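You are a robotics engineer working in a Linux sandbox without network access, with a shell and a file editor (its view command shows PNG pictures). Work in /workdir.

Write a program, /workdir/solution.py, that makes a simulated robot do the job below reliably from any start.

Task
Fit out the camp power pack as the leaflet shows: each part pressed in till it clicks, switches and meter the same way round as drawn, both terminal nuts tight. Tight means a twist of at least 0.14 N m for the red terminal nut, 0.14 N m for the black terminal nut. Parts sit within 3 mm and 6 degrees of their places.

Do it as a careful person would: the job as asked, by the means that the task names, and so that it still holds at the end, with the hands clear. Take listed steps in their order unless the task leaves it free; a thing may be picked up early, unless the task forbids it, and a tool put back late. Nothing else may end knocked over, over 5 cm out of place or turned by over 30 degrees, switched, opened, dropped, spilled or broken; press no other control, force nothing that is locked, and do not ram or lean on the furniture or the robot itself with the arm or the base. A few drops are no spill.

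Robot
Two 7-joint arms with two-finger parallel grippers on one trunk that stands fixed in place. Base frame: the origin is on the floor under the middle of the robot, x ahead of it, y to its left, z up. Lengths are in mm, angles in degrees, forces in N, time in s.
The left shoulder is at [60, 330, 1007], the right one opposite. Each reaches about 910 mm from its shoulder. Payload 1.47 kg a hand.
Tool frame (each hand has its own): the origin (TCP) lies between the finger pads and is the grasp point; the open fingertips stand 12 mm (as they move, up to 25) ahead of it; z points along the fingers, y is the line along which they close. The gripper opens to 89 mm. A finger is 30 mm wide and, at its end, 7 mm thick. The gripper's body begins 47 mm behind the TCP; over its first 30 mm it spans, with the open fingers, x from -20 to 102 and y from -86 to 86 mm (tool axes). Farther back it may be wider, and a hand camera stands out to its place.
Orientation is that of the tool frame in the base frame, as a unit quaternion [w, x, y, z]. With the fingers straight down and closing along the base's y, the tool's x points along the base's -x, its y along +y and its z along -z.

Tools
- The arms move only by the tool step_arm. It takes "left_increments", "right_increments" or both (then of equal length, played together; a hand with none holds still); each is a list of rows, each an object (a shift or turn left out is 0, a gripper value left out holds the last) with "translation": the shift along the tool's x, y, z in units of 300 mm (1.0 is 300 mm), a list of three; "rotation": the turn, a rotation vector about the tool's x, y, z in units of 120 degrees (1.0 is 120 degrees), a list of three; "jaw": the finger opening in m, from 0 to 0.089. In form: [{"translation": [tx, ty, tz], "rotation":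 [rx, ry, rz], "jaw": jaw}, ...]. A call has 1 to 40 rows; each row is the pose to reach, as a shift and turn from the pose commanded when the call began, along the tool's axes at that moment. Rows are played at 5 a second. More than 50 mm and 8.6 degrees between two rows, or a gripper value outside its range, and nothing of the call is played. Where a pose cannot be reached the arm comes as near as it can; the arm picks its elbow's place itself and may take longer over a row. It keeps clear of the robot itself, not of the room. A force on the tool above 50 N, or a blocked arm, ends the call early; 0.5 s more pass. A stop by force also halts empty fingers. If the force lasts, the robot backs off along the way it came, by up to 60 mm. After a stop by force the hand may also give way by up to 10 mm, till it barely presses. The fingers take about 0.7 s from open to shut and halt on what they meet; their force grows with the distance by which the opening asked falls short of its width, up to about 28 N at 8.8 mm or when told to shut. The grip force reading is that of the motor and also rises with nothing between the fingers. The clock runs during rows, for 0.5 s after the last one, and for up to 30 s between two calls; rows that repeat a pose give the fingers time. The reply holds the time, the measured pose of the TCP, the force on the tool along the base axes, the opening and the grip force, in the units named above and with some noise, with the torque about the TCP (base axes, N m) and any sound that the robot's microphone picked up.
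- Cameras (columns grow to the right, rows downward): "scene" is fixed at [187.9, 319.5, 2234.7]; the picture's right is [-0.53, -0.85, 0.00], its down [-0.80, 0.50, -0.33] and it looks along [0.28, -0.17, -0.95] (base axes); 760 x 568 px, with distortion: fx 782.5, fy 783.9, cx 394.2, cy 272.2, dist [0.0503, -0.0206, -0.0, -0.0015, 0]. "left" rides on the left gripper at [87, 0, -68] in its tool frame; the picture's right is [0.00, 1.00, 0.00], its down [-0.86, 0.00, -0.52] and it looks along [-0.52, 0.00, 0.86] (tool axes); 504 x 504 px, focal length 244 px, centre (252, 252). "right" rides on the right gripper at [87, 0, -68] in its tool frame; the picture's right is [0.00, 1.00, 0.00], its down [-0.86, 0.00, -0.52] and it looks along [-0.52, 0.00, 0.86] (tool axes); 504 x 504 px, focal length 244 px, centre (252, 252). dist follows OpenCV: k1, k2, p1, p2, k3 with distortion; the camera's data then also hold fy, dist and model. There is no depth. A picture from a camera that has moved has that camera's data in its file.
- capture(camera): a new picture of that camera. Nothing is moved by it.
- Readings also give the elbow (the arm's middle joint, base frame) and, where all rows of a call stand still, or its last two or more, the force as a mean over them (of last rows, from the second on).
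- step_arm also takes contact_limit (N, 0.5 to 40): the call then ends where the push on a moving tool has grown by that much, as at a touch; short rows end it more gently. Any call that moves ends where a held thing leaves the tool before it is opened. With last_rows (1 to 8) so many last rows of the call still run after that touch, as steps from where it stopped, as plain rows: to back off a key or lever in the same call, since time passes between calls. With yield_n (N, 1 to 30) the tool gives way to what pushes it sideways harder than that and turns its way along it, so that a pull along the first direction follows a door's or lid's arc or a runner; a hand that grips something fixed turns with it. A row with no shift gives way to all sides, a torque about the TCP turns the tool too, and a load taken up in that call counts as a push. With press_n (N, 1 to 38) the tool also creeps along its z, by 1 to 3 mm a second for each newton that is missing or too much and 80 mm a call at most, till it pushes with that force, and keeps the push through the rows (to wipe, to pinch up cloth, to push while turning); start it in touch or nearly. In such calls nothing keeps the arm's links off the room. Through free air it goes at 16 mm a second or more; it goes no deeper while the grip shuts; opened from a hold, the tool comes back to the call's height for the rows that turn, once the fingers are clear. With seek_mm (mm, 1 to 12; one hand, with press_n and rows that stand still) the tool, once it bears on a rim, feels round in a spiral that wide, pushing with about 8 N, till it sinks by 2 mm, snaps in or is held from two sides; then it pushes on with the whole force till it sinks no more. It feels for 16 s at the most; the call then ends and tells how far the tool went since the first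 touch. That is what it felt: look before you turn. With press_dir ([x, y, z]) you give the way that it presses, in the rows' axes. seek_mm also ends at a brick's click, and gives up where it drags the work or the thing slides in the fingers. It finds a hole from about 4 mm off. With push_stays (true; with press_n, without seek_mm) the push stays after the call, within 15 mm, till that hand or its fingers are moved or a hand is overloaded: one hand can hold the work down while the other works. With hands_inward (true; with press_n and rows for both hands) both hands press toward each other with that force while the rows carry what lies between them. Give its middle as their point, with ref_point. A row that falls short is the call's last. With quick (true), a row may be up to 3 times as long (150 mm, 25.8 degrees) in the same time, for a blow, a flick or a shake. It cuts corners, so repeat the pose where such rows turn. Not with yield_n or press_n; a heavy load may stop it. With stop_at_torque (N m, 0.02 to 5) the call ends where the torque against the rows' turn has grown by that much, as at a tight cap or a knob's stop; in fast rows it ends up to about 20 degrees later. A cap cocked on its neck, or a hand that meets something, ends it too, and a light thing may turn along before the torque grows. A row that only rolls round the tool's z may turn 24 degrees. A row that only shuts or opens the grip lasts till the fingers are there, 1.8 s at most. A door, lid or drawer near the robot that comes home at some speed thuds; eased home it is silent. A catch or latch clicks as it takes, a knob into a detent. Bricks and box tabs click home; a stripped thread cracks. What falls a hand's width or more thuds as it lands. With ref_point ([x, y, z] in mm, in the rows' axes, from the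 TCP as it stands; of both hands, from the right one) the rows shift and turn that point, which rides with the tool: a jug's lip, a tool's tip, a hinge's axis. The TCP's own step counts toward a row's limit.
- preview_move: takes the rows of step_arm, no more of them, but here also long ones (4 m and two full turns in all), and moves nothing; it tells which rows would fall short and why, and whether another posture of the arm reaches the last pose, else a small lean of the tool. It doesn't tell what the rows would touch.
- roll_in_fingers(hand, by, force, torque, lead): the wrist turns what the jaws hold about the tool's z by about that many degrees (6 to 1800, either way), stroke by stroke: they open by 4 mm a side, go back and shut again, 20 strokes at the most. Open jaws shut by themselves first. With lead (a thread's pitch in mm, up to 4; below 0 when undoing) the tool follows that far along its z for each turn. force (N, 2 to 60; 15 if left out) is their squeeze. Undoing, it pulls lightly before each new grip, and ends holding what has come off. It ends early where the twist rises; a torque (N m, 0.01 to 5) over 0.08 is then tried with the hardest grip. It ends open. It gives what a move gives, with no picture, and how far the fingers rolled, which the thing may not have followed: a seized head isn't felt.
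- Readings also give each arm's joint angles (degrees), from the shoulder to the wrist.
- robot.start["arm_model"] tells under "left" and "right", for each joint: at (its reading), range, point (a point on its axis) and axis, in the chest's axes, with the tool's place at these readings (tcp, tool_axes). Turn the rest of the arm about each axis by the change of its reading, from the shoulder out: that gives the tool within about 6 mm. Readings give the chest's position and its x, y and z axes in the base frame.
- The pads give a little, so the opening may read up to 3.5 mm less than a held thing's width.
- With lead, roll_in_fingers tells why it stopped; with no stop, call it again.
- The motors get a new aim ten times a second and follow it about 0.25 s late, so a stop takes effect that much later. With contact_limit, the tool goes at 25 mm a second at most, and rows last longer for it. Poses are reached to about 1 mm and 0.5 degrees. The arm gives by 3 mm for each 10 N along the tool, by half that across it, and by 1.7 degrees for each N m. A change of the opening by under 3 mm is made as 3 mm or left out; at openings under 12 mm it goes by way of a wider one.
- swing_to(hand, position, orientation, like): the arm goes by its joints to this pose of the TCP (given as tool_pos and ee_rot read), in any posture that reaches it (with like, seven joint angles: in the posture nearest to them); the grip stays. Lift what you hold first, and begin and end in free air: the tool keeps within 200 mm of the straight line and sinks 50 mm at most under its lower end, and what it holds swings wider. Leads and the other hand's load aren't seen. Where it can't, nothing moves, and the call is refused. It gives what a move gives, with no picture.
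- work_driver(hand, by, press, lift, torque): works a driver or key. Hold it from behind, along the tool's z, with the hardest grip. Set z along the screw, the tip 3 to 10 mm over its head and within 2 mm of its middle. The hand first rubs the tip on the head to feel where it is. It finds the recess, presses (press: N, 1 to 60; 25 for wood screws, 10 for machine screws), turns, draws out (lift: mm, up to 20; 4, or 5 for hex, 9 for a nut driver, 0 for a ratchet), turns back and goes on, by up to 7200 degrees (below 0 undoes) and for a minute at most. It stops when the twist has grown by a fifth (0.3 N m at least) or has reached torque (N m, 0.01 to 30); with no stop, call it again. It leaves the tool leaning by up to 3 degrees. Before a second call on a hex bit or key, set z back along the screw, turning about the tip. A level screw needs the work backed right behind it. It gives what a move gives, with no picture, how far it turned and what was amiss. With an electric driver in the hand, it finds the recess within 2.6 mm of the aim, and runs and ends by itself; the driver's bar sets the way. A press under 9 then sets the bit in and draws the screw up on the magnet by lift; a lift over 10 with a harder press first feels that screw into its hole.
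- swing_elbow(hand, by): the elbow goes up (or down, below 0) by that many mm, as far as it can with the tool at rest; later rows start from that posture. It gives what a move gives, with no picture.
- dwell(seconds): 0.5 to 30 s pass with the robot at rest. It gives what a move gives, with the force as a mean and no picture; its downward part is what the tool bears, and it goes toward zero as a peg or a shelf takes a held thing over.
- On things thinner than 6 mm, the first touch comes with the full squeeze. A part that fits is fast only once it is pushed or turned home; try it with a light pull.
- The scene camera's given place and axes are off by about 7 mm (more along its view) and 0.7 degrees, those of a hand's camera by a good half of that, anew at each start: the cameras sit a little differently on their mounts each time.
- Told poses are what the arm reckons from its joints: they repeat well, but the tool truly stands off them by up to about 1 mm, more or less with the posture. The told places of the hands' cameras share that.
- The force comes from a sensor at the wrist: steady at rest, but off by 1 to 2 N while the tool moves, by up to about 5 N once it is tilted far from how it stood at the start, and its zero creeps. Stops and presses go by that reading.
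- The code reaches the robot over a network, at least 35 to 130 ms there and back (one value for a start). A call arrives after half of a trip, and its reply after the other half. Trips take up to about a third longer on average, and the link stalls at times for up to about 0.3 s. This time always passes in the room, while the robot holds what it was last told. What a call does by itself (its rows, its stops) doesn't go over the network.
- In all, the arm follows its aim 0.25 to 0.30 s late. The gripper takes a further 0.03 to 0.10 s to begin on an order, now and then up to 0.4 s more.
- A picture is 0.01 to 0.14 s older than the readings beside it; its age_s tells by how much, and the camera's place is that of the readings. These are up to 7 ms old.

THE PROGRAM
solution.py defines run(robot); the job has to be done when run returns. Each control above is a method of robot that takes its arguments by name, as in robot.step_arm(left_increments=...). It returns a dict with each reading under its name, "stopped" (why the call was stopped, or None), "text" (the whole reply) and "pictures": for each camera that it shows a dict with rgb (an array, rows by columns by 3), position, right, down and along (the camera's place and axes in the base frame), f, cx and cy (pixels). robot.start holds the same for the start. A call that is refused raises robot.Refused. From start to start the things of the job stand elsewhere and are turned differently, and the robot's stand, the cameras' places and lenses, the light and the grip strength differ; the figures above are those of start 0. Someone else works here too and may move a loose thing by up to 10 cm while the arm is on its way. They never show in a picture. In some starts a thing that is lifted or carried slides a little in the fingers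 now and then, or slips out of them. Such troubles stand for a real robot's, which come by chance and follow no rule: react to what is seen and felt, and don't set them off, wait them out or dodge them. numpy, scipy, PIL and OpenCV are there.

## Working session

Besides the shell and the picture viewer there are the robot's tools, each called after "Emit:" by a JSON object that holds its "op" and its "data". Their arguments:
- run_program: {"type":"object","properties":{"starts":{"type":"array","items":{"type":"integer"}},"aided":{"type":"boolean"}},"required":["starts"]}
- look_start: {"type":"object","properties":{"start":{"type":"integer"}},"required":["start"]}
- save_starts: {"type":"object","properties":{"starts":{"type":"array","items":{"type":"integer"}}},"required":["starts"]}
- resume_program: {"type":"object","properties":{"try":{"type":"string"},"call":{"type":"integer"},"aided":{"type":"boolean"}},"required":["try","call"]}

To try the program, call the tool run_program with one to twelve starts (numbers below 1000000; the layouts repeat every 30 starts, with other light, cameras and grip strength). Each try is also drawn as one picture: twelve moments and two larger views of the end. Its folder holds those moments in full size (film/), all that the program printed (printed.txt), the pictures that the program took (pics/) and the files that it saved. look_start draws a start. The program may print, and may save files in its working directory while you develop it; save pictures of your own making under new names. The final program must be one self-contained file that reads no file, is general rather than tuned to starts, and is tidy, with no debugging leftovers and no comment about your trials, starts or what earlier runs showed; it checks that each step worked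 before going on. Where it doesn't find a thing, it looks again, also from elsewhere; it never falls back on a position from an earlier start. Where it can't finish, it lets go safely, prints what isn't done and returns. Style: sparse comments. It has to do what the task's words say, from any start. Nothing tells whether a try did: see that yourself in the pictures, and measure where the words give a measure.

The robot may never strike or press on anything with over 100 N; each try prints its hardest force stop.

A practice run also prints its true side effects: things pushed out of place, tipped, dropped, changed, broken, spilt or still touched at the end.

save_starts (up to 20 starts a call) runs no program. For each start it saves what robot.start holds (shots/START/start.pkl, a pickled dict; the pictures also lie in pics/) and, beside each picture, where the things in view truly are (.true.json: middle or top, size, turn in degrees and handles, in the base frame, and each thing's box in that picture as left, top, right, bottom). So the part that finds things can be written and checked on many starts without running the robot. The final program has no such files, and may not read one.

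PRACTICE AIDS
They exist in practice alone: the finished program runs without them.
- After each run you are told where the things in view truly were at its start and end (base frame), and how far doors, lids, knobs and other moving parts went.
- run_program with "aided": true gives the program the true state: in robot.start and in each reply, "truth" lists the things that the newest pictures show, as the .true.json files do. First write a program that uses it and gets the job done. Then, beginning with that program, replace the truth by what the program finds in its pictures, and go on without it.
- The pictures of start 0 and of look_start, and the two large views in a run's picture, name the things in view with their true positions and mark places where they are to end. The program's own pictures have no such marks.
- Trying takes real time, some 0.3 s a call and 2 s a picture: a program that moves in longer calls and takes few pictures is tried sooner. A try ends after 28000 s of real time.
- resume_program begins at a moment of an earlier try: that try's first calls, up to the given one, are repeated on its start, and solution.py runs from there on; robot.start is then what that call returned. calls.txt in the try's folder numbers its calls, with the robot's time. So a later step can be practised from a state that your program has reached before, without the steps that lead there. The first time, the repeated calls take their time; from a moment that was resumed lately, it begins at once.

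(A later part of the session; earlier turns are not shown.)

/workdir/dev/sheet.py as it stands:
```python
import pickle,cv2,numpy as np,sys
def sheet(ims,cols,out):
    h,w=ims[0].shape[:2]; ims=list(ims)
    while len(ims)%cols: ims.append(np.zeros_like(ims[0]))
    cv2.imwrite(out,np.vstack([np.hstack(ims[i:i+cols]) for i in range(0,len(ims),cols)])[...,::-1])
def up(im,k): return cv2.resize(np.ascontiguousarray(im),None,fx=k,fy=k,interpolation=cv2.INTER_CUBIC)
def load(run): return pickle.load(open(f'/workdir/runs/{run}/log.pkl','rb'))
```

```bash
cd /workdir && cat src/c_view.py src/d_arm.py
```

```text
# ---------------------------------------------------------------- pictures

class Camera:
    """What has been learnt about one hand camera."""

    def __init__(self):
        self.offset = np.zeros(6)
        self.grey = None


class View:
    """One picture, with colours scaled so that the table is 1."""

    def __init__(self, picture, camera, tool, robot):
        self.camera, self.tool, self.robot = camera, tool, robot
        self.rgb = picture["rgb"]
        self.f, self.centre = picture["f"], np.array([picture["cx"], picture["cy"]])
        u, _, vt = np.linalg.svd(np.column_stack([picture["right"], picture["down"], picture["along"]]))
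        self.told = pose(u @ vt, picture["position"])
        self.size = np.array(self.rgb.shape[1::-1])
        self.nudge = np.zeros(3)
        self.update()

    def placed(self, offset, nudge):
        return shift(*nudge) @ self.told @ pose(rotvec(offset[3:]), offset[:3])

    def update(self):
        self.pose = self.placed(self.camera.offset, self.nudge)
        self.eye = self.pose[:3, 3]
        grey = self.camera.grey if self.camera.grey is not None else np.median(self.rgb, (0, 1))
        self.image = cv2.GaussianBlur((self.rgb / grey).astype(np.float32), (0, 0), 0.6)
        self.hidden = self.mask(block_corners(self.robot), 2)

    def project(self, P, T=None):
        T = self.pose if T is None else T
        local = (P - T[:3, 3]) @ T[:3, :3]
        return local[..., :2] / np.maximum(local[..., 2:], 1e-3) * self.f + self.centre - 0.5

    def rays(self, uv):
        flat = (np.asarray(uv, float) + 0.5 - self.centre) / self.f
        return np.concatenate([flat, np.ones_like(flat[..., :1])], -1) @ self.pose[:3, :3].T

    def on_plane(self, uv, z):
        d = self.rays(uv)
        return self.eye + d * ((z - self.eye[2]) / np.minimum(d[..., 2:], -1e-3))

    def inside(self, uv, margin=2):
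        return np.all((uv >= margin) & (uv <= self.size - 1 - margin), axis=-1)

    def read(self, uv, image=None, method=cv2.INTER_LINEAR):
        uv = np.asarray(uv, np.float32)
        if not uv.size:
            return np.zeros(uv.shape[:2] + (3,))
        return cv2.remap(self.image if image is None else image, uv[..., 0], uv[..., 1], method,
                         borderMode=cv2.BORDER_REPLICATE)

    def hull(self, P):
        depth = (P - self.eye) @ self.pose[:3, 2] - 10
        if np.any(depth < 0):
            i, j = np.nonzero((depth[:, None] > 0) & (depth < 0))
            P = np.vstack([P[depth > 0], P[i] + (P[j] - P[i]) * (depth[i] / (depth[i] - depth[j]))[:, None]])
        return cv2.convexHull(self.project(P).astype(np.float32))[:, 0]

    def mask(self, bodies, grow=0):
        """Pixels covered by convex bodies, each given by its points."""
        out = np.zeros(self.rgb.shape[:2], np.uint8)
        for P in bodies:
            if np.any((P - self.eye) @ self.pose[:3, 2] > 10):
                cv2.fillConvexPoly(out, np.round(self.hull(P) * 16).astype(np.int32), 1, shift=4)
        if grow:
            out = cv2.dilate(out, cv2.getStructuringElement(cv2.MORPH_ELLIPSE, (2 * grow + 1,) * 2))
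        return out > 0


class Outline:
    """The edges of a shape that a view should show, and the colour step expected across each."""

    def __init__(self, view, shape, T, paint=None, blockers=(), hidden=None, ground="table"):
        eye = apply(inv(T), view.eye)
        sight = shape.sample - eye
        facing = np.einsum("nij,nj->ni", shape.faces, unit(sight)) < -0.03
        rim = facing[:, 0] != facing[:, 1]
        flat = np.array([s.flat for s in shape.solids])[shape.owner]
        keep = np.where(flat, facing[:, 1], rim | (facing.all(1) & shape.sharp))
        P = apply(T, shape.sample)
        uv = view.project(P)
        keep &= view.inside(uv, 4) & ((P - view.eye) @ view.pose[:3, 2] > 20)
        px = np.clip(np.round(uv), 0, view.size - 1).astype(int)
        keep &= ~(view.hidden if hidden is None else hidden)[px[:, 1], px[:, 0]]
        i = np.flatnonzero(keep)
        reach = np.linalg.norm(sight[i], axis=1)
        i = i[shape.cast(eye, sight[i])[0] > 1 - 0.3 / reach]
        for other, where in blockers:
            start = apply(inv(where), view.eye)
            i = i[other.cast(start, apply(inv(where), P[i]) - start)[0] > 0.995]
        along = view.project(P[i] + shape.tangent[i] @ T[:3, :3].T * 0.2) - uv[i]
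        long_enough = np.linalg.norm(along, axis=1) > 0.06 * view.f / np.linalg.norm(sight[i], axis=1)
        i, along = i[long_enough], unit(along[long_enough])
        self.view, self.index, self.points = view, i, shape.sample[i]
        self.uv, self.normal = uv[i], np.c_[along[:, 1], -along[:, 0]]
        palette = np.array([COLOURS[s.tint(paint)] for s in shape.solids] + [COLOURS[ground]])
        sides = []
        for sign in (1, -1):
            d = view.rays(self.uv + sign * 1.3 * self.normal)
            t, hit = shape.cast(eye, d @ T[:3, :3])
            colour = palette[hit]
            for other, where in blockers:
                behind = other.cast(apply(inv(where), view.eye), d @ where[:3, :3])[0] < t
                colour[behind] = COLOURS[other.solids[0].colour]
            sides.append(colour)
        self.step = sides[0] - sides[1]
        self.contrast = np.linalg.norm(self.step, axis=1)

    def search(self, reach):
        """Finds each edge across its line; returns the image points and their weights."""
        s = np.arange(-reach - 0.5, reach + 0.6, 0.25)
        values = self.view.read(self.uv[:, None] + self.normal[:, None] * s[:, None], method=cv2.INTER_CUBIC)
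        slope = values[:, 4:] - values[:, :-4]
        s = s[2:-2]
        known = self.contrast > 0.3
        strength = np.where(known[:, None], np.einsum("nsc,nc->ns", slope, unit(self.step)),
                            np.linalg.norm(slope, axis=2))
        best = (strength * np.exp(-0.35 * (s / reach) ** 2)).argmax(1)
        rows = np.arange(len(best))
        for _ in range(3):
            best = np.clip(best, 1, len(s) - 2)
            best += np.sign(strength[rows, best + 1] - strength[rows, best - 1]).astype(int) * (
                np.maximum(strength[rows, best + 1], strength[rows, best - 1]) > strength[rows, best])
        peak = (best > 0) & (best < len(s) - 1)
        best = np.clip(best, 1, len(s) - 2)
        a, b, c = (strength[rows, best + k] for k in (-1, 0, 1))
        self.offset = s[best] + 0.25 * np.clip(0.5 * (a - c) / np.minimum(a - 2 * b + c, -1e-6), -1, 1)
        self.weight = peak * np.clip((b - 0.025) / 0.12, 0, 1) * np.where(known, 1.0, 0.5)
        self.found = self.uv + self.normal * self.offset[:, None]
        return self

    def error(self, T, camera=None):
        return ((self.view.project(apply(T, self.points), camera) - self.found) * self.normal).sum(1)

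    def support(self):
        """Share of the expected edges that the picture shows in their place."""
        if len(self.uv) < 8:
            return 0.0
        self.search(2.0)
        full = np.where(self.contrast > 0.3, 1.0, 0.25)
        hit = np.minimum(self.weight * 2.5, 1) * np.exp(-(self.offset / 0.9) ** 2)
        return float((hit * full).sum() / full.sum())


def refine(outlines, shape, T, sigma, reaches=(4, 3, 2, 1.5), axes=None):
    """Moves a pose until the shape's edges meet those in the pictures.

    `outlines(T)` gives the outlines at a pose; `sigma` is the doubt about the given pose,
    in mm along and degrees about `axes` through the shape's middle.
    """
    frame = pose(np.eye(3) if axes is None else axes, apply(T, shape.middle))
    local = inv(frame) @ T
    sigma = np.asarray(sigma, float)

    def at(x):
        return frame @ pose(rotvec(np.radians(x[3:])), x[:3]) @ local

    x = np.zeros(6)
    for reach in reaches:
        lines = [o.search(reach) for o in outlines(at(x)) if len(o.uv) >= 4]
        if not lines:
            break
        weight = np.concatenate([o.weight for o in lines])

        def errors(x):
            return np.concatenate([o.error(at(x)) for o in lines])

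        J = np.column_stack([(errors(x + d) - errors(x)) / 0.02 for d in np.eye(6) * 0.02])
        for scale in np.linspace(reach * 0.5, max(0.35, reach * 0.22), 4):
            r = errors(x)
            w = weight / (1 + (r / scale) ** 2) ** 2 / 0.8 ** 2
            H = J.T @ (J * w[:, None]) + np.diag(sigma ** -2)
            x = x - np.linalg.solve(H, J.T @ (w * r) + x / sigma ** 2)
    return at(x)


# ---------------------------------------------------------------- the arms

LENS = pose(np.column_stack([EY, (-0.857, 0, -0.515), (-0.515, 0, 0.857)]), (87, 0, -68))
WIDE_OPEN = 88.0


def other(hand):
    return HANDS[hand == "left"]


def tip(opening):
    """How far the fingertips stand ahead of the TCP."""
    return 12.0 + 55.0 * (np.sqrt(1 - ((opening / 2 - 8.2) / 55.0) ** 2) - 0.752)


def hand_blocks(opening):
    """The hand in its tool frame; the pads and their backs come first."""
    h, t = opening / 2, tip(opening)
    finger = [((-15, h, t - 37), (15, h + 7, t)), ((-11, h + 7, t - 37), (11, h + 14, t - 5)),
              ((-16, h, t - 72), (16, h + 25, t - 37)), ((-13, h + 25, t - 112), (13, 62 + 0.65 * h, t - 50))]
    flip = np.array([1, -1, 1])
    out = [block(np.array(lo) * f, np.array(hi) * f) for lo, hi in finger for f in (1, flip)]
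    body = [((-24, -58, -90), (24, 58, -47)), ((-38, -56, -175), (38, 56, -90)),
            ((-62, -22, -128), (-24, 22, -75)), ((74, -19, -105), (118, 19, -62)),
            ((36, -8, -130), (90, 8, -85)), ((-42, -42, -290), (42, 42, -175))]
    return np.array(out + [block(lo, hi, 2.0) for lo, hi in body])


def beams(a, b, radius):
    """Blocks round the lines from points a to points b."""
    x = unit(b - a)
    y = unit(np.cross(x, (0.02, 0.03, 1.0)))
    half = np.full(a.shape, float(radius))
    half[:, 0] = np.linalg.norm(b - a, axis=1) / 2 + 0.8 * radius
    return np.stack([x, y, np.cross(x, y), (a + b) / 2, half], 1)


class Arm:
    """Kinematics of one arm, for many postures at once."""

    def __init__(self, model, chest):
        self.points, self.axes = np.array(model["point"]) + chest, unit(model["axis"])
        self.at, self.limits = np.array(model["at"]), np.array(model["range"]).T
        self.tool = pose(np.array(model["tool_axes"]).T, np.array(model["tcp"]) + chest)
        self.cross = np.cross(np.eye(3), self.axes[:, None])
        self.shoulder, self.sign = self.points[0], np.sign(self.axes[0, 2])

    def forward(self, q):
        """Tool poses, and a point on each joint's axis with its direction."""
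        turn = np.radians(q - self.at)[..., None, None]
        steps = np.tile(np.eye(4), (len(q), 7, 1, 1))
        steps[..., :3, :3] += np.sin(turn) * self.cross + (1 - np.cos(turn)) * (self.cross @ self.cross)
        steps[..., :3, 3] = self.points - np.einsum("njab,jb->nja", steps[..., :3, :3], self.points)
        for k in range(1, 7):
            steps[:, k] = steps[:, k - 1] @ steps[:, k]
        points = np.einsum("njab,jb->nja", steps[..., :3, :3], self.points) + steps[..., :3, 3]
        return steps[:, 6] @ self.tool, points, np.einsum("njab,jb->nja", steps[..., :3, :3], self.axes)

    def links(self, q):
        """Blocks round the wrist and the forearm."""
        T, points, _ = self.forward(q)
        wrist = points[:, 5]
        on_axis = T[:, :3, 3] + T[:, :3, 2] * ((wrist - T[:, :3, 3]) * T[:, :3, 2]).sum(1, keepdims=True)
        return np.stack([beams(on_axis, wrist, 46), beams(wrist, points[:, 3], 60)], 1)

    def seed(self, T):
        to = T[:, :3, 3] - 247 * T[:, :3, 2] - self.shoulder
        q = np.tile([0.0, 10, 0, 95, 0, 70, 0], (len(T), 1))
        q[:, 0] = self.sign * np.degrees(np.arctan2(to[:, 1], to[:, 0]))
        now, _, axes = self.forward(q)
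        rest = Rotation.from_matrix(T[:, :3, :3] @ now[:, :3, :3].transpose(0, 2, 1)).as_quat()
        q[:, 6] = wrap(2 * np.degrees(np.arctan2((rest[:, :3] * axes[:, 6]).sum(1), rest[:, 3])))
        return q

    def solve(self, T, seed=None):
        """Postures for tool poses, and the strain of each (infinite where out of reach)."""
        T = np.asarray(T).reshape(-1, 4, 4)
        q = self.seed(T) if seed is None else np.array(np.broadcast_to(seed, (len(T), 7)), float)
        for k in range(24):
            now, points, axes = self.forward(q)
            miss = np.c_[(T[:, :3, 3] - now[:, :3, 3]) / 300,
                         Rotation.from_matrix(T[:, :3, :3] @ now[:, :3, :3].transpose(0, 2, 1)).as_rotvec()]
            J = np.concatenate([np.cross(axes, now[:, None, :3, 3] - points) / 300, axes], 2)
            ease = -np.radians(q) * (0, 0, 0.5, 0, 0.2, 0, 0) * (k < 16 and seed is None)
            square = J.transpose(0, 2, 1) @ J + 0.002 * np.eye(6)
            step = ease + (J @ np.linalg.solve(square, (miss - (ease[:, None] @ J)[:, 0])[..., None]))[..., 0]
            q += np.degrees(step) * np.minimum(1, 0.4 / (np.abs(step).max(1, keepdims=True) + 1e-9))
            q[:, 3] = np.maximum(q[:, 3], 27)
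            if seed is None:
                q[:, 6] = wrap(q[:, 6])
        spare = np.minimum(q - self.limits[0], self.limits[1] - q).min(1)
        strain = (np.maximum(0, 25 - spare) / 12 + np.maximum(0, 62 - q[:, 3]) / 12
                  + np.maximum(0, 25 - q[:, 5]) / 15 + np.abs(q[:, 4]) / 90 + np.abs(q[:, 6]) / 400)
        reached = (np.linalg.norm(miss, axis=1) < 0.003) & (spare > 5) & (q[:, 3] > 32) & (np.abs(q[:, 0]) < 125)
        return q, np.where(reached, strain, np.inf)


class Body:
    """The robot and its latest readings."""

    def __init__(self, robot):
        self.robot, self.now = robot, dict(robot.start)
        chest = np.array(robot.start["chest position"])
        self.arms = {h: Arm(robot.start["arm_model"][h], chest) for h in HANDS}
        self.cameras = {h: Camera() for h in HANDS}

    def call(self, name, **arguments):
        reply = getattr(self.robot, name)(**arguments)
        self.now.update(reply)
        return reply

    def tool(self, hand):
        w, x, y, z = self.now[hand + "_ee_rot"]
        return pose(Rotation.from_quat([x, y, z, w]).as_matrix(), self.now[hand + "_tool_pos"])

    def joints(self, hand):
        return np.array(self.now[hand + "_joint angles"], float)

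    def opening(self, hand):
        return float(self.now[hand + "_opening"])

    def force(self, hand):
        return np.array(self.now[hand + "_ft_force"], float)

    def blocks(self, hand):
        return np.concatenate([moved(hand_blocks(self.opening(hand)), self.tool(hand)),
                               self.arms[hand].links(self.joints(hand)[None])[0]])

    def line(self, hand, goal, speed=200.0, jaw=None, hold=0, **options):
        """Moves the tool straight to a pose."""
        step = inv(self.tool(hand)) @ goal
        shove, turn = step[:3, 3], turn_of(step[:3, :3])
        count = int(np.clip(np.ceil(max(np.linalg.norm(shove) / speed * 5, np.linalg.norm(turn) / 8)), 1, 40 - hold))
        grip = {} if jaw is None else {"jaw": float(np.clip(jaw, 0, WIDE_OPEN)) / 1000}
        rows = [dict(translation=(shove * k / count / 300).tolist(), rotation=(turn * k / count / 120).tolist(),
                     **grip) for k in range(1, count + 1)]
        return self.call("step_arm", **{hand + "_increments": rows + rows[-1:] * hold}, **options)

    def jaws(self, hand, opening):
        row = {"jaw": float(np.clip(opening, 0, WIDE_OPEN)) / 1000}
        return self.call("step_arm", **{hand + "_increments": [row, row]})

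    def swing(self, hand, goal, q):
        x, y, z, w = Rotation.from_matrix(goal[:3, :3]).as_quat().tolist()
        return self.call("swing_to", hand=hand, position=goal[:3, 3].tolist(), orientation=[w, x, y, z],
                         like=[float(a) for a in q])

    def picture(self, hand):
        self.call("dwell", seconds=0.5)
        picture = self.call("capture", camera=hand)["pictures"][hand]
        in_sight = np.concatenate([self.blocks(hand)[:9], self.blocks(other(hand))])
        return View(picture, self.cameras[hand], self.tool(hand), in_sight)
```

```bash
cd /workdir && cat src/e_find.py src/f_grasp.py src/g_world.py src/h_move.py
```

```text
# ---------------------------------------------------------------- finding the pack

def find_pack(views):
    """Matches the pack's face against top views at its height; returns the pose and the match."""
    cell = 4.0
    x, y = np.meshgrid(np.arange(-158, 160, cell / 2) - 1, np.arange(-98, 100, cell / 2) - 1)
    hit = PACK.cast(np.array([0, 0, 1e5]), np.c_[x.ravel(), y.ravel(), np.full(x.size, -1e5)])[1]
    face = np.array([COLOURS[s.colour] for s in PACK.solids], np.float32)[hit].reshape(x.shape + (3,))
    face = cv2.GaussianBlur(cv2.resize(face, None, fx=0.5, fy=0.5, interpolation=cv2.INTER_AREA), (0, 0), 0.8)
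    grid = np.stack(np.meshgrid(np.arange(-480, 480, cell), np.arange(-480, 480, cell), 0.0), -1)[:, :, 0]
    best = (-1.0, None)
    for view in views:
        image = cv2.GaussianBlur(view.image, (0, 0), 1.5)
        image[view.hidden] = np.median(image[~view.hidden], 0)
        for yaw in range(-180, 180, 3):
            frame = pose(rot(EZ, yaw), (550, 0, TABLE + PACK_HEIGHT))
            uv = view.project(apply(frame, grid))
            top = np.where(view.inside(uv)[..., None], view.read(uv, image), np.float32(1))
            _, score, _, (col, row) = cv2.minMaxLoc(cv2.matchTemplate(top, face, cv2.TM_CCOEFF_NORMED))
            if score > best[0] and top[row:row + 50, col:col + 80].std() > 0.03:
                best = (score, frame @ shift(*(grid[row, col] + (158, 98, 0))))
    return best[1], best[0]


def calibrate(views, pack, reaches):
    """Fits the cameras' mounts and the pack's pose to the pack's edges in all views."""
    cameras = list(dict.fromkeys(v.camera for v in views))
    prior = np.concatenate([(30, 30, 1.0, 0.2)] + [(4, 4, 4, 0.008, 0.008, 0.008)] * len(cameras)
                           + [(0.25, 0.25, 0.25)] * len(views))
    x = np.concatenate([(0, 0, pack[2, 3] - TABLE - PACK_HEIGHT, 0)] + [c.offset for c in cameras]
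                       + [v.nudge for v in views])
    columns = [np.r_[0:4, 4 + 6 * cameras.index(v.camera) + np.arange(6), 4 + 6 * len(cameras) + 3 * k + np.arange(3)]
               for k, v in enumerate(views)]

    def pack_at(x):
        return pose(rotvec(EZ * x[3]) @ pack[:3, :3], x[:3] + (*pack[:2, 3], TABLE + PACK_HEIGHT))

    def errors(line, x):
        return line.error(pack_at(x), line.view.placed(x[4:10], x[10:13]))

    for reach in reaches:
        lines = [Outline(v, PACK, pack_at(x)).search(reach) for v in views]
        for scale in np.linspace(reach * 0.6, max(0.35, reach * 0.2), 4):
            H, g = np.diag(prior ** -2), x / prior ** 2
            for line, cols in zip(lines, columns):
                r = errors(line, x[cols])
                J = np.column_stack([(errors(line, x[cols] + d) - r) / 1e-4 for d in np.eye(13) * 1e-4])
                w = line.weight / (1 + (r / scale) ** 2) ** 2 / max(1.0, reach / 2) ** 2
                H[np.ix_(cols, cols)] += J.T @ (J * w[:, None])
                g[cols] += J.T @ (w * r)
            x = x - np.linalg.solve(H, g)
        for view, cols in zip(views, columns):
            view.camera.offset, view.nudge = x[cols[4:10]], x[cols[10:]]
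            view.update()
    return pack_at(x)


# ---------------------------------------------------------------- grasps

class Grasp:
    """A tool pose in a part's frame, with the width and the area that the pads hold."""

    def __init__(self, T, width, area, lean):
        self.pose, self.width, self.area, self.lean = T, width, area, lean
        self.cost = 40.0 / area + (lean / 22.0) ** 2


def bite(solid, closing, approach, walls, lean):
    """Places the pads over as much of a solid as the walls (normal, least height) allow."""
    R = np.column_stack([np.cross(closing, approach), closing, approach])
    centre, half = (solid.lo + solid.hi) / 2, (solid.hi - solid.lo) / 2
    width = 2 * half[0] if solid.round else 2 * float(np.abs(closing) @ half)
    if width > 60:
        return None
    across = np.cross(EZ, closing)
    spans = [half[2], 0.0 if solid.round else min(float(np.abs(across) @ half), 16)]
    a, b = np.meshgrid(*[(np.arange(12) - 5.5) / 6 * s for s in spans])
    face = (np.outer(a, EZ) + np.outer(b, across)) @ R
    inset = 3.0 * solid.round * np.abs(across @ R)
    dx, dz = np.arange(-27, 27.1, 0.5), np.arange(-14, 27, 0.5)
    in_x = np.clip(15.5 - inset[0] - np.abs(face[:, 0] - dx[:, None]), 0, 1)
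    in_z = np.clip(19.0 - inset[2] - np.abs(face[:, 2] - dz[:, None] + 18.5), 0, 1)
    area = in_x @ in_z.T / len(face) * 4 * spans[0] * (spans[1] or 8)
    pads = corners((-15, -width / 2 - 12, -37), (15, width / 2 + 12, 0)) @ R.T + centre
    for normal, least in walls:
        along = normal @ R
        area = area * ((pads @ normal).min() + along[0] * dx[:, None] + along[2] * dz >= least)
    i, j = np.unravel_index(np.argmax(area * (1 - 0.002 * np.abs(dx)[:, None] - 0.001 * np.abs(dz))), area.shape)
    if area[i, j] < 36:
        return None
    return Grasp(pose(R, centre + R @ (dx[i], 0, dz[j] - tip(width))), width, area[i, j], lean)


def symmetries(kind):
    count = kind.turns or 24
    return np.array([pose(rot(EZ, 360 * k / count)) for k in range(count)])


def head_grasps(kind):
    """Grasps from above with which a part can be pressed in; one of each symmetric set."""
    solid = kind.shape.solids[kind.head[0]]
    out = []
    for turn in np.arange(0, 360 / (kind.turns or 24), 15 if solid.round else 90):
        closing = rot(EZ, turn) @ EY
        for lean in (0, 6, -6, 12, -12, 18, -18, 24, -24):
            out.append(bite(solid, closing, rot(closing, lean) @ -EZ, [(EZ, kind.head[1])], lean))
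    return [g for g in out if g is not None]


def table_grasps(thing, by_foot):
    """Grasps of a resting part: by its foot, leaving the head free, or anywhere firm."""
    kind, up = thing.kind, thing.pose[2, :3]
    solid = kind.shape.solids[(kind.foot if by_foot else kind.head)[0]]
    walls = [(up, (kind.shape.points @ up).min() + 1.7)] + [(-EZ, -kind.foot[1])] * by_foot
    if not solid.round:
        closings = [EX, EY]
    elif abs(up[2]) > 0.9:
        closings = [rot(EZ, turn) @ EX for turn in range(0, 180, 15)]
    else:
        closings = [unit(np.cross(up, EZ))]
    out = []
    for closing, sign in itertools.product(closings, (1, -1)):
        if abs(closing @ up) < 0.3:
            down = unit(closing * (closing @ up) - up)
            for lean in (0, 10, -10, 20, -20, 30, -30, 38, -38, 46, -46):
                out.append(bite(solid, sign * closing, rot(closing, lean) @ down, walls, lean))
    return [g for g in out if g is not None]


# ---------------------------------------------------------------- what stands where

class Trouble(Exception):
    """A step did not work out."""


class Thing:
    """A loose thing, or a part that has been fitted."""

    def __init__(self, kind, colour, T):
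        self.kind, self.colour, self.pose = kind, colour, T
        self.fitted = False

    def __str__(self):
        return f"{self.colour} {self.kind.name}"

    @property
    def middle(self):
        return apply(self.pose, self.kind.shape.middle)

    def blocks(self):
        return moved(self.kind.shape.blocks, self.pose)


class World:
    """The pack, the leaflet and the things round them, as last seen."""

    def __init__(self, shoulders):
        self.pack = self.leaflet = None
        self.things = []
        self.columns = np.array([block((x - 62, y - 62, TABLE), (x + 62, y + 62, z + 50)) for x, y, z in shoulders])

    def obstacles(self, skip=None, floor=TABLE):
        if self.pack is None:
            return np.concatenate([[block((-500, -2000, 0), (2000, 2000, 985))], self.columns])
        out = [[block((-500, -2000, 0), (2000, 2000, floor))], self.columns, moved(PACK.blocks, self.pack)]
        if self.leaflet is None:
            out.append(moved(block((-700, 190, -85), (700, 700, 165))[None], self.pack))
        else:
            out.append(moved(LEAFLET.blocks + np.outer(np.eye(5)[4], (6, 6, 6)), self.leaflet))
        return np.concatenate(out + [t.blocks() for t in self.things if t is not skip])


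# ---------------------------------------------------------------- getting about

OVER_ALL = TABLE + 42.0


class Mover(Body):
    """Takes the hands from place to place, clear of everything known."""

    def __init__(self, robot):
        super().__init__(robot)
        self.world = World([self.arms[h].shoulder for h in HANDS])
        self.load = dict.fromkeys(HANDS)

    def room(self, hand, T, q, opening, obstacles, load=None):
        """Clearance of the hand, its load and its arm at poses T with postures q."""
        blocks = hand_blocks(opening) if load is None else np.concatenate([hand_blocks(opening), load])
        groups = moved(blocks, np.asarray(T).reshape(-1, 4, 4))
        if q is not None:
            groups = np.concatenate([groups, self.arms[hand].links(q)], 1)
        return clearance(groups, obstacles)

    def raised(self, hand, T, q, level):
        """The pose lifted to a height, drawn in where the arm is stretched, and its posture."""
        rise = level - T[2, 3]
        if rise < 2:
            return T, q
        outward = unit((T[:3, 3] - self.arms[hand].shoulder) * (1, 1, 0))
        poses = [shift(*(rise * (EZ - pull * outward))) @ T for pull in (0, 0.25, 0.6, -0.3)]
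        postures, strain = self.arms[hand].solve(poses, q)
        best = np.argmin(strain + (0, 0.5, 1, 1))
        return (poses[best], postures[best]) if np.isfinite(strain[best]) else (None, None)

    def route(self, hand, goal, q, skip=None, margin=20.0):
        """Lowest way to a pose: straight up, a swing of the joints, straight down."""
        arm, start, opening = self.arms[hand], self.tool(hand), self.opening(hand)
        beside = self.blocks(other(hand))
        coarse = np.concatenate([self.world.obstacles(skip, OVER_ALL), beside])
        fine = np.concatenate([self.world.obstacles(skip), beside])
        low, high = sorted((start[2, 3], goal[2, 3]))
        for level in np.r_[np.arange(low, high, 45), high + np.array([0, 30, 60, 100, 150, 210, 280])]:
            up, q_up = self.raised(hand, start, self.joints(hand), level)
            over, q_over = self.raised(hand, goal, q, level)
            if up is None or over is None:
                continue
            path = np.linspace(q_up, q_over, 3 + int(np.abs(q_over - q_up).max() / 3))
            T = arm.forward(path)[0]
            astray = np.linalg.norm(T[:, :3, 3] - np.linspace(up[:3, 3], over[:3, 3], len(T)), axis=1).max()
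            if astray > 190 or T[:, 2, 3].min() < min(up[2, 3], over[2, 3]) - 45:
                continue
            if self.room(hand, T, path, opening, coarse, self.load[hand]).min() < margin:
                continue
            legs = [self.room(hand, [blend(a, b, t) for t in np.linspace(0, 1, 9)], None, opening, fine, self.load[hand])
                    for a, b in ((start, up), (goal, over))]
            if all(leg.min() > min(leg[0], 4) - 1 for leg in legs):
                return up, over, q_over
        return None

    def travel(self, hand, goal, q=None, skip=None):
        if q is None:
            q, strain = (a[0] for a in self.arms[hand].solve(goal))
            if not np.isfinite(strain):
                raise Trouble("out of reach")
        if gap(self.tool(hand), goal) < (1, 1):
            return
        way = self.route(hand, goal, q, skip)
        if way is None:
            self.by_way_of_home(hand, q, skip)
            way = self.route(hand, goal, q, skip)
        if way is None:
            raise Trouble("no free way")
        self.follow(hand, *way)
        if gap(way[1], goal)[0] > 1:
            self.check(hand, self.line(hand, goal), goal)

    def follow(self, hand, up, over, q):
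        if gap(self.tool(hand), up)[0] > 1:
            self.check(hand, self.line(hand, up), up)
        try:
            self.check(hand, self.swing(hand, over, q), over)
        except self.robot.Refused:
            raise Trouble("the arm refused the swing") from None

    def by_way_of_home(self, hand, toward, skip):
        """Goes to a roomy posture halfway, for moves that no single swing makes."""
        arm = self.arms[hand]
        middle = (self.joints(hand) + toward) / 2
        for q2, q4 in ((0, 95), (-20, 115), (-15, 85)):
            q = np.array([middle[0], q2, 0, q4, 0, 180 - q2 - q4, middle[6]])
            way = self.route(hand, arm.forward(q[None])[0][0], q, skip)
            if way is not None:
                return self.follow(hand, *way)

    def check(self, hand, reply, goal):
        distance, turn = gap(self.tool(hand), goal)
        if reply["stopped"] or distance > 6 or turn > 3:
            raise Trouble(f"the {hand} arm stopped short ({reply['stopped']})")

    def park(self, hand):
        arm = self.arms[hand]
        side = np.sign(arm.shoulder[1])
        spot = arm.shoulder * (1, 1, 0) + (190, 280 * side, 1060)
        if np.linalg.norm(self.tool(hand)[:3, 3] - spot) > 20:
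            self.travel(hand, pose(tool_axes(56 * side), spot))

    def look(self, hand, target, distance, sides, tilts=(31, 15, 0)):
        """Takes a picture of a spot from the first of these ways that is open."""
        poses = []
        for tilt, side in itertools.product(tilts, sides):
            R = tool_axes(side, tilt)
            poses.append(pose(R, target - R @ (LENS[:3, 3] + distance * LENS[:3, 2])))
        q, strain = self.arms[hand].solve(poses)
        obstacles = np.concatenate([self.world.obstacles(None, OVER_ALL), self.blocks(other(hand))])
        free = self.room(hand, poses, q, self.opening(hand), obstacles, self.load[hand]) > 22
        for k in np.argsort(strain + 0.25 * np.arange(len(poses)))[:12]:
            if free[k] and np.isfinite(strain[k]) and self.route(hand, poses[k], q[k]) is not False:
                try:
                    self.travel(hand, poses[k], q[k])
                except Trouble:
                    continue
                return self.picture(hand)
        return None
```

```bash
cd /workdir && cat dev/x_phys.py dev/x_e1.py dev/log.py dev/off.py dev/tr.sh dev/pics.py dev/build.py dev/x_survey.py
```

```text
def lying(kind, xy, yaw, rest=0):
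    T = kind.rests[rest]
    h = heading(T[:3, 2]) if abs(T[2, 2]) < 0.9 else 0
    return pose(rot(EZ, yaw - h), (*xy, TABLE)) @ T


def setup(robot):
    m = Mover(robot)
    m.cameras["left"].offset = np.array([-3.3138, -.051, 6.4029, .0052, .0027, -.0066])
    m.cameras["right"].offset = np.array([-.8258, -3.7159, 4.7645, -.0021, -.0032, -.0009])
    for c in m.cameras.values():
        c.grey = np.array([144, 143, 142.])
    w = m.world
    w.pack = pose(rot(EZ, -89.94), (404.6, -50, 825))
    P = dict(nut=Thing(NUT, "black", lying(NUT, (240, -443), 0)), lighter=Thing(LIGHTER, "black", lying(LIGHTER, (283, -355), 0)),
             usb=Thing(USB, "blue", lying(USB, (582, -478), 68)),
             fuse=Thing(FUSE, "red", lying(FUSE, (391, 191), 78)), switch=Thing(SWITCH, "green", lying(SWITCH, (366, 443), 163)),
             relay=Thing(RELAY, "grey", lying(RELAY, (401, -317), 176)), key=Thing(KEY, "red", lying(KEY, (511, -553.6), -29.3)),
             cover=Thing(COVER, "clear", lying(COVER, (463.6, 235.1), -83.8)), rack=Thing(RACK, "wood", lying(RACK, (299, 275), 90)),
             block=Thing(BLOCK, "wood", lying(BLOCK, (470, -445), 0)))
    w.things = list(P.values())
    w.leaflet = pose(rot(EZ, -90) @ rot(EX, 52), (680, -50, 740))
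    return m, P


def score(m, hand, poses, opening, skip, load=None):
    q, strain = m.arms[hand].solve(poses)
    room = m.room(hand, poses, q, opening, m.world.obstacles(skip), load)
    return q, np.where(room > 0.5, strain, np.inf)


def pick(m, hand, thing, grasps, syms):
    m.park(other(hand))
    opts = [(g, s) for g in grasps for s in syms]
    poses = np.array([thing.pose @ s @ g.pose for g, s in opts])
    q, cost = score(m, hand, poses, grasps[0].width + 14, thing)
    k = np.argmin(cost + [g.cost for g, s in opts])
    g, s = opts[k]
    thing.pose = thing.pose @ s
    note("PICK", thing, g.lean, g.area, cost[k], q[k])
    m.jaws(hand, 88)
    m.travel(hand, poses[k] @ shift(0, 0, -70))
    v = m.picture(hand)
    T = refine(lambda T: [Outline(v, thing.kind.shape, T, thing.colour)], thing.kind.shape, thing.pose, (3, 3, .1, .1, .1, 4), (10, 7, 4, 3, 2, 1.5))
    note("refined", gap(T, thing.pose), Outline(v, thing.kind.shape, T, thing.colour).support())
    thing.pose = T
    goal = T @ g.pose
    m.line(hand, goal @ shift(0, 0, -25), jaw=g.width + 14, hold=2)
    m.line(hand, goal @ shift(0, 0, -5), speed=100)
    m.line(hand, goal, contact_limit=6)
    m.jaws(hand, g.width - 12)
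    held = inv(m.tool(hand)) @ thing.pose
    m.line(hand, m.tool(hand) @ shift(0, 0, -60), speed=120)
    m.load[hand] = moved(thing.kind.shape.blocks, held)
    return g, inhand(m, hand, thing, held)


def inhand(m, hand, thing, held, v=None):
    v = v or m.picture(hand)
    T0 = v.tool @ held
    T = refine(lambda T: [Outline(v, thing.kind.shape, T, thing.colour)], thing.kind.shape, T0, (1.5, .15, 1.5, .3, 3, .3), (5, 4, 3, 2, 1.5), v.tool[:3, :3])
    d = inv(v.tool) @ T
    note("in hand", apply(d, thing.kind.shape.middle) - apply(held, thing.kind.shape.middle), turn_of(d[:3, :3] @ held[:3, :3].T), Outline(v, thing.kind.shape, T, thing.colour).support())
    return d


def place_of(m, kind, colour):
    x, y = [s[2:] for s in STEPS if s[0] is kind and s[1] == colour][-1]
    return m.world.pack @ shift(x, y, 0)


def insert(m, hand, thing, held, press=35):
    kind = thing.kind
    m.park(other(hand))
    place = place_of(m, kind, thing.colour)
    top = 17 if kind is NUT else 5 if kind is COVER else 0
    poses = np.array([place @ shift(z=top + 10) @ s @ inv(held) for s in symmetries(kind)])
    q, cost = m.arms[hand].solve(poses)
    k = np.argmin(cost)
    note("INSERT", thing, cost[k], q[k])
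    m.travel(hand, poses[k], skip=thing)
    v = m.picture(hand)
    hid = v.hidden | v.mask([apply(v.tool @ held, s.points) for s in kind.shape.solids], 3)
    pack = refine(lambda T: [Outline(v, PACK, T, hidden=hid)], PACK, m.world.pack, (2, 2, .5, .05, .05, .3), (4, 3, 2, 1.5))
    note("pack", pack[:3, 3] - m.world.pack[:3, 3], heading(pack[:3, 0]))
    held = inhand(m, hand, thing, held, v)
    place = pack @ inv(m.world.pack) @ place @ symmetries(kind)[k]
    depth = lambda: round(float(apply(inv(place) @ m.tool(hand) @ held, (0, 0, 0))[2]), 2)
    m.line(hand, place @ shift(z=top + 3) @ inv(held), speed=50)
    note("off", (inv(place) @ m.tool(hand) @ held)[:3, 3])
    m.line(hand, place @ shift(z=-30) @ inv(held), speed=12, contact_limit=5)
    note("depth", depth())
    if kind is NUT:
        for i in range(3):
            r = m.call("roll_in_fingers", hand=hand, by=1800, force=20, torque=0.22, lead=1.25)
            note("depth", depth(), m.now[hand + "_wrist_torque"])
            if r["stopped"]:
                break
    else:
        for n in (10, 15, 20, 25, 30, 36):
            down = (m.tool(hand)[:3, :3].T @ -EZ).tolist()
            r = m.call("step_arm", **{hand + "_increments": [{}] * 6}, press_n=n, press_dir=down)
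            note("depth", n, depth())
        m.picture(hand)
        m.jaws(hand, m.opening(hand) + 12)
    m.load[hand] = None
    m.line(hand, shift(z=50) @ m.tool(hand))
    m.picture(hand)
    thing.pose = place @ shift(z=-kind.sink)


def hand_over(m, giver, thing, held):
    taker = other(giver)
    kind = thing.kind
    G1 = inv(held)
    w1 = m.opening(giver)
    best = None
    for g in head_grasps(kind):
        if g.lean:
            continue
        for s in symmetries(kind):
            G2 = s @ g.pose
            apart = clearance(moved(hand_blocks(g.width + 14), np.array([G2, G2 @ shift(0, 0, -40)])), moved(hand_blocks(w1 + 4), G1)).min()
            note("apart", g.width, G2[:3, 0], apart)
            if apart < 1.5:
                continue
            G = {giver: G1, taker: G2}
            a, b = G["left"][:3, 2], G["right"][:3, 2]
            local = np.column_stack([unit(b - a), unit(-a - b), np.cross(unit(b - a), unit(-a - b))])
            X = np.array([pose(rot(EZ, yaw) @ rot(EY, roll) @ np.column_stack([EY, EZ, EX]) @ local.T, (400, -50, 960))
                          for yaw in (0, 20, -20) for roll in (0, -20, 20)])
            res = {h: m.arms[h].solve(X @ G[h]) for h in HANDS}
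            cost = res["left"][1] + res["right"][1] + g.cost
            k = np.argmin(cost)
            if best is None or cost[k] < best[0]:
                best = (cost[k], X[k], g, G2, {h: res[h][0][k] for h in HANDS})
    note("HANDOVER", best and (best[0], best[2].width, best[4]))
    _, X, g, G2, q = best
    m.travel(giver, X @ G1, q[giver], skip=thing)
    m.jaws(taker, 88)
    m.travel(taker, X @ G2 @ shift(0, 0, -75), skip=thing)
    held = inhand(m, giver, thing, held)
    v = m.picture(taker)
    X = m.tool(giver) @ held
    hid = v.mask(block_corners(v.robot[:9]), 2) | v.mask(block_corners(v.robot[9:13]), 1)
    T = refine(lambda T: [Outline(v, kind.shape, T, thing.colour, hidden=hid)], kind.shape, X, (1.5, 1.5, 1.5, 1, 1, 1), (4, 3, 2, 1.5))
    note("seen by the taker", T[:3, 3] - X[:3, 3], gap(T, X))
    goal = X @ G2
    m.line(taker, goal @ shift(0, 0, -25), jaw=g.width + 14, hold=2)
    m.line(taker, goal, contact_limit=5)
    note("short by", (inv(goal) @ m.tool(taker))[:3, 3], gap(goal, m.tool(taker)), "giver", (m.tool(giver) @ held)[:3, 3] - X[:3, 3])
    m.picture(taker)
    m.jaws(taker, max(0, g.width - 12))
    note("forces", m.force("left"), m.force("right"))
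    new = inv(m.tool(taker)) @ m.tool(giver) @ held
    m.jaws(giver, w1 + 16)
    m.load[giver] = None
    m.load[taker] = moved(kind.shape.blocks, new)
    m.line(giver, m.tool(giver) @ shift(0, 0, -70))
    return inhand(m, taker, thing, new)


def run(robot):
    m, P = setup(robot)
    try:
        for name, hand in PLAN:
            t = P[name]
            if t.pose[2, 2] > 0.9:
                g, held = pick(m, hand, t, [g for g in head_grasps(t.kind) if abs(g.lean) < 20] if name != "nut" else table_grasps(t, False), symmetries(t.kind) if name != "nut" else [np.eye(4)])
                insert(m, hand, t, held)
            else:
                g, held = pick(m, hand, t, table_grasps(t, True), [np.eye(4)])
                held = hand_over(m, hand, t, held)
                insert(m, other(hand), t, held)
    finally:
        save_log()


PLAN = [("usb", "right"), ("fuse", "left"), ("switch", "left"), ("relay", "right"), ("key", "right"), ("cover", "left"), ("nut", "right")]
def raw(m, hand, d, n=1, hold=0, **kw):
    t = m.tool(hand)[:3, :3].T @ np.array(d, float) / 300
    rows = [dict(translation=(t * k / n).tolist()) for k in range(1, n + 1)]
    p = m.tool(hand)[:3, 3]
    r = m.call("step_arm", **{hand + "_increments": rows + rows[-1:] * hold}, **kw)
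    note("      asked", d, "got", m.tool(hand)[:3, 3] - p, "torque", m.now[hand + "_wrist_torque"])
    return r


def run(robot):
    note(list(robot.start))
    m = Body(robot)
    h = "right"
    try:
        raw(m, h, (0, 0, 8))
        raw(m, h, (0, 0, 0), hold=8)
        for d in [(.3, 0, 0)] * 4 + [(-.3, 0, 0)] * 5 + [(0, .3, 0)] * 3 + [(0, -.3, 0)] * 4 + [(0, 0, -2)] * 4:
            raw(m, h, d)
        raw(m, h, (0, 0, -20), n=8, contact_limit=4)
        r = m.call("step_arm", right_increments=[{}] * 5, press_n=30, seek_mm=3)
        note(r["text"])
        m.picture(h)
        m.jaws(h, 20)
        raw(m, h, (0, 0, 40))
        m.picture(h)
    finally:
        save_log()
import pickle, time
LOG = []
T0 = time.time()
_call = Body.call
TRACE = open("trace.txt", "w", buffering=1)
CALLS = [0]
np.set_printoptions(suppress=True, precision=2, linewidth=200)


def note(*a):
    print(*a, file=TRACE)


def _logged(self, name, **arguments):
    try:
        reply = _call(self, name, **arguments)
    except self.robot.Refused as e:
        note("REFUSED", name, e)
        raise
    CALLS[0] += 1
    if name == "capture":
        picture = dict(reply["pictures"][arguments["camera"]])
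        picture["rgb"] = cv2.imencode(".png", picture["rgb"])[1].tobytes()
        LOG.append((arguments["camera"], picture, {k: v for k, v in self.now.items() if k not in ("pictures", "text")}))
        note(f"   {CALLS[0]} picture #{len(LOG) - 1} {arguments['camera']}")
    elif name != "dwell":
        hand = arguments.get("hand") or ("left" if "left_increments" in arguments else "right")
        extra = {k: v for k, v in arguments.items() if not k.endswith("increments") and k not in ("hand", "camera", "position", "orientation", "like", "press_dir")}
        text = [l for l in reply.get("text", "").splitlines() if not l.startswith(("left", "right", "time_s", "chest", "truth", "stop"))]
        rest = {k: v for k, v in reply.items() if not k.startswith(("left_", "right_", "time_s", "chest", "truth", "text", "pictures", "stopped"))}
        note(f"   {CALLS[0]} [{self.now['time_s']:.0f}|{time.time() - T0:.0f}] {'' if name == 'step_arm' else name[:5]} {hand[0]} {extra or ''} p={self.now[hand + '_tool_pos']} f={self.now[hand + '_ft_force']} "
             f"o={self.now[hand + '_opening']}/{self.now[hand + '_gripper_force']} q={np.round(self.joints(hand)).astype(int).tolist()} {'TOUCH' if 'as much as was asked' in (reply['stopped'] or '') else reply['stopped'] or ''} {' | '.join(text)[:500]}")
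    return reply


Body.call = _logged


def save_log():
    pickle.dump(LOG, open("log.pkl", "wb"))
    print("real time", round(time.time() - T0))
from build import *; from geo import start, truth; import time, pickle, sys, glob
from sheet import sheet, up
exec(source())
np.set_printoptions(suppress=True,precision=2,linewidth=170)
def load_views(run,body=None):
    n=int(run.split('start')[1]); s=start(n%30)
    class R: start=s
    b=body or Mover(R); vs=[]
    for hand,pic,now in pickle.load(open(f'/workdir/runs/{run}/log.pkl','rb')):
        pic=dict(pic); pic['rgb']=cv2.imdecode(np.frombuffer(pic['rgb'],np.uint8),1); b.now.update(now)
        v=View(pic,b.cameras[hand],b.tool(hand),np.concatenate([b.blocks(hand)[:9],b.blocks(other(hand))])); v.hand=hand; v.now=now; vs.append(v)
    return b,vs
def overlay(v,items,k=2,crop=None):
    im=up(v.rgb,k).copy()
    for shape,T,paint in items:
        for p in Outline(v,shape,T,paint).uv: cv2.circle(im,tuple(np.round(((p+.5)*k-.5)*16).astype(int)),10,(0,255,255),-1,cv2.LINE_AA,4)
    if crop is not None:
        c=np.clip(v.project(crop[0]).round().astype(int),crop[1],504-crop[1]); h=crop[1]
        im=im[(c[1]-h)*k:(c[1]+h)*k,(c[0]-h)*k:(c[0]+h)*k]
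    return im
#!/bin/bash
# compact trace: tr.sh RUN FROM TO
sed -n "${2:-1},${3:-\$}p" /workdir/runs/$1/trace.txt | sed -E "s/ \{[\"'](left|right|stops|fingers).*$//; s/(left|right) joints allow[^]]*\]//; s/\| stops so far[^|]*//; s/stops so far[^|]*//; s/, 'press_dir'[^]]*\]//; s/ q=\[[^]]*\]//; s/\(.* hand\): the force on the tool changed.*got/TOUCH/; s/'//g; s/step_ //; s/^ +//" | cut -c1-170
import sys,pickle,cv2,numpy as np
from sheet import *
L=load(sys.argv[1]); idx=[int(a) for a in sys.argv[2].split(',')] if ',' in sys.argv[2] or ':' not in sys.argv[2] else list(range(*[int(a) for a in sys.argv[2].split(':')]))
crop=len(sys.argv)>4
ims=[]
for i in idx:
    if i>=len(L): continue
    im=cv2.imdecode(np.frombuffer(L[i][1]['rgb'],np.uint8),1)
    if crop: im=up(im[170:422,126:378],1.5)
    im=np.ascontiguousarray(im[::-1,::-1]); cv2.putText(im,str(i),(4,20),0,.7,(0,255,255),2); ims.append(im)
sheet(ims,int(sys.argv[3]),'/tmp/a.png')
import sys,glob
def source(extra=(),mods=None):
    files=sorted(glob.glob('/workdir/src/*.py'))
    if mods: files=[f for f in files if f.split('/')[-1][0] in mods]
    return ''.join(open(f).read() for f in files)+''.join('\n\n'+open('/workdir/dev/'+e).read() for e in extra)
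if __name__=='__main__':
    mods=sys.argv[1] if sys.argv[1]!='all' else None
    s=source(sys.argv[2:],mods); compile(s,'solution.py','exec'); open('/workdir/solution.py','w').write(s); print(len(s.splitlines()),'lines')
def survey(m):
    views = [View(m.robot.start["pictures"][h], m.cameras[h], m.tool(h), np.concatenate([m.blocks(h)[:9], m.blocks(other(h))])) for h in HANDS]
    pack, score = find_pack(views)
    pack = calibrate(views, pack, (6, 4, 3))
    m.world.pack = pack
    print(score, pack[:3, 3])
    for hand in ("right", "left"):
        m.park(other(hand))
        s = -1 if hand == "left" else 1
        arm = m.arms[hand]
        out = heading(pack[:3, 3] - arm.shoulder)
        ahead = heading(pack[:3, 1])
        v = []
        v.append(m.look(hand, apply(pack, (s * 40, 0, 0)), 400, (ahead, out), (31, 40)))
        v.append(m.look(hand, apply(pack, (s * 40, 0, 0)), 230, (out + 90, out + 60, out + 40), (31, 20, 10)))
        v.append(m.look(hand, apply(pack, (s * 60, -20, 0)), 170, (out - 90, out - 60, out - 40), (31, 20, 10)))
        v.append(m.look(hand, apply(pack, (s * 40, 30, 0)), 250, (out - 150, out + 150), (0, -10, -20)))
        for x, y in ((60, -170), (300, -130), (540, -130), (520, 90), (290, 80)):
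            v.append(m.look(hand, apply(pack, (s * x, y, -85)), 300, (ahead, ahead + 25, ahead - 25, ahead + 50, ahead - 50, ahead + 90, ahead - 90), (31, 42, 18, 5)))
        print(hand, [x is not None for x in v])


def run(robot):
    m = Mover(robot)
    try:
        survey(m)
    finally:
        save_log()
```

View /workdir/start0/pics/000_scene.png

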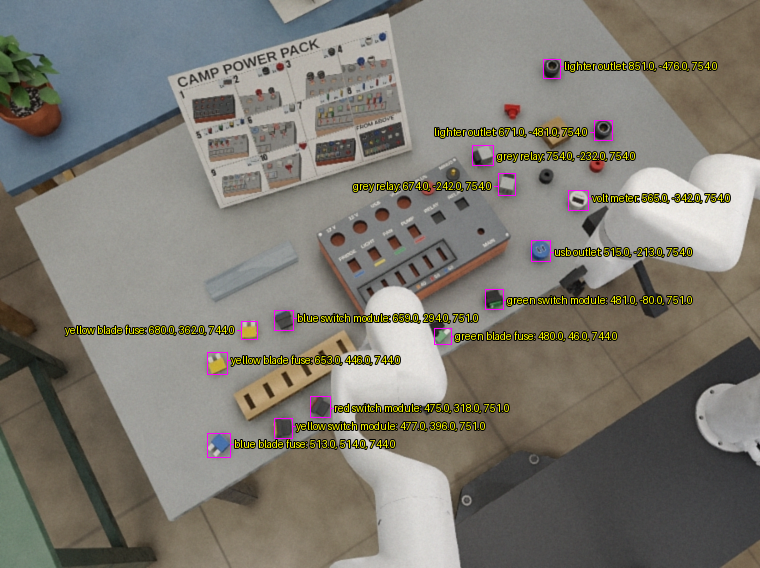

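```bash
cd /workdir && dev/tr.sh 010_start1 | tail -20 && cd dev && python pics.py 010_start1 0,1 2 c
```

```text
right_tool_pos: [343.5, -43.7, 860.9]
right_ee_rot: [-0.003, 1.0, 0.002, 0.001]
right_ft_force: [0.0, 0.1, 0.0]
right_mean force: [-1.31, -3.06, 10.81]
right_wrist_torque: [0.04, -0.06, -0.01]
right_opening: 9.1
right_gripper_force: 27.4
right_joint angles: [41.5, -3.6, 3.7, 140.2, 0.6, 43.1, 44.6]
right_elbow: [83.0, -305.1, 1302.9]

the right tool went since the first touch: [-0.2, -0.9, -7.0]
chest position: [-0.1, 0.0, 1007.0]
chest axes: [[1.0, 0.0, -0.0001], [0.0, 1.0, -0.0001], [0.0001, 0.0001, 1.0]]

stopped in row 5 (right hand): it sank and bears again, or is held from two sides; the commanded pose is now the measured one
26 picture #0 right
27 [115|145]  r  p=[343.5, -43.7, 860.9] f=[0.1, 0.0, 0.0] o=19.9/0.0  
28 [117|146]  r  p=[343.3, -43.2, 900.1] f=[0.0, 0.0, -0.2] o=19.9/0.0  
asked (0, 0, 40) got [-0.2  0.5 39.2] torque [-0.01, 0.01, 0.0]
30 picture #1 right
```

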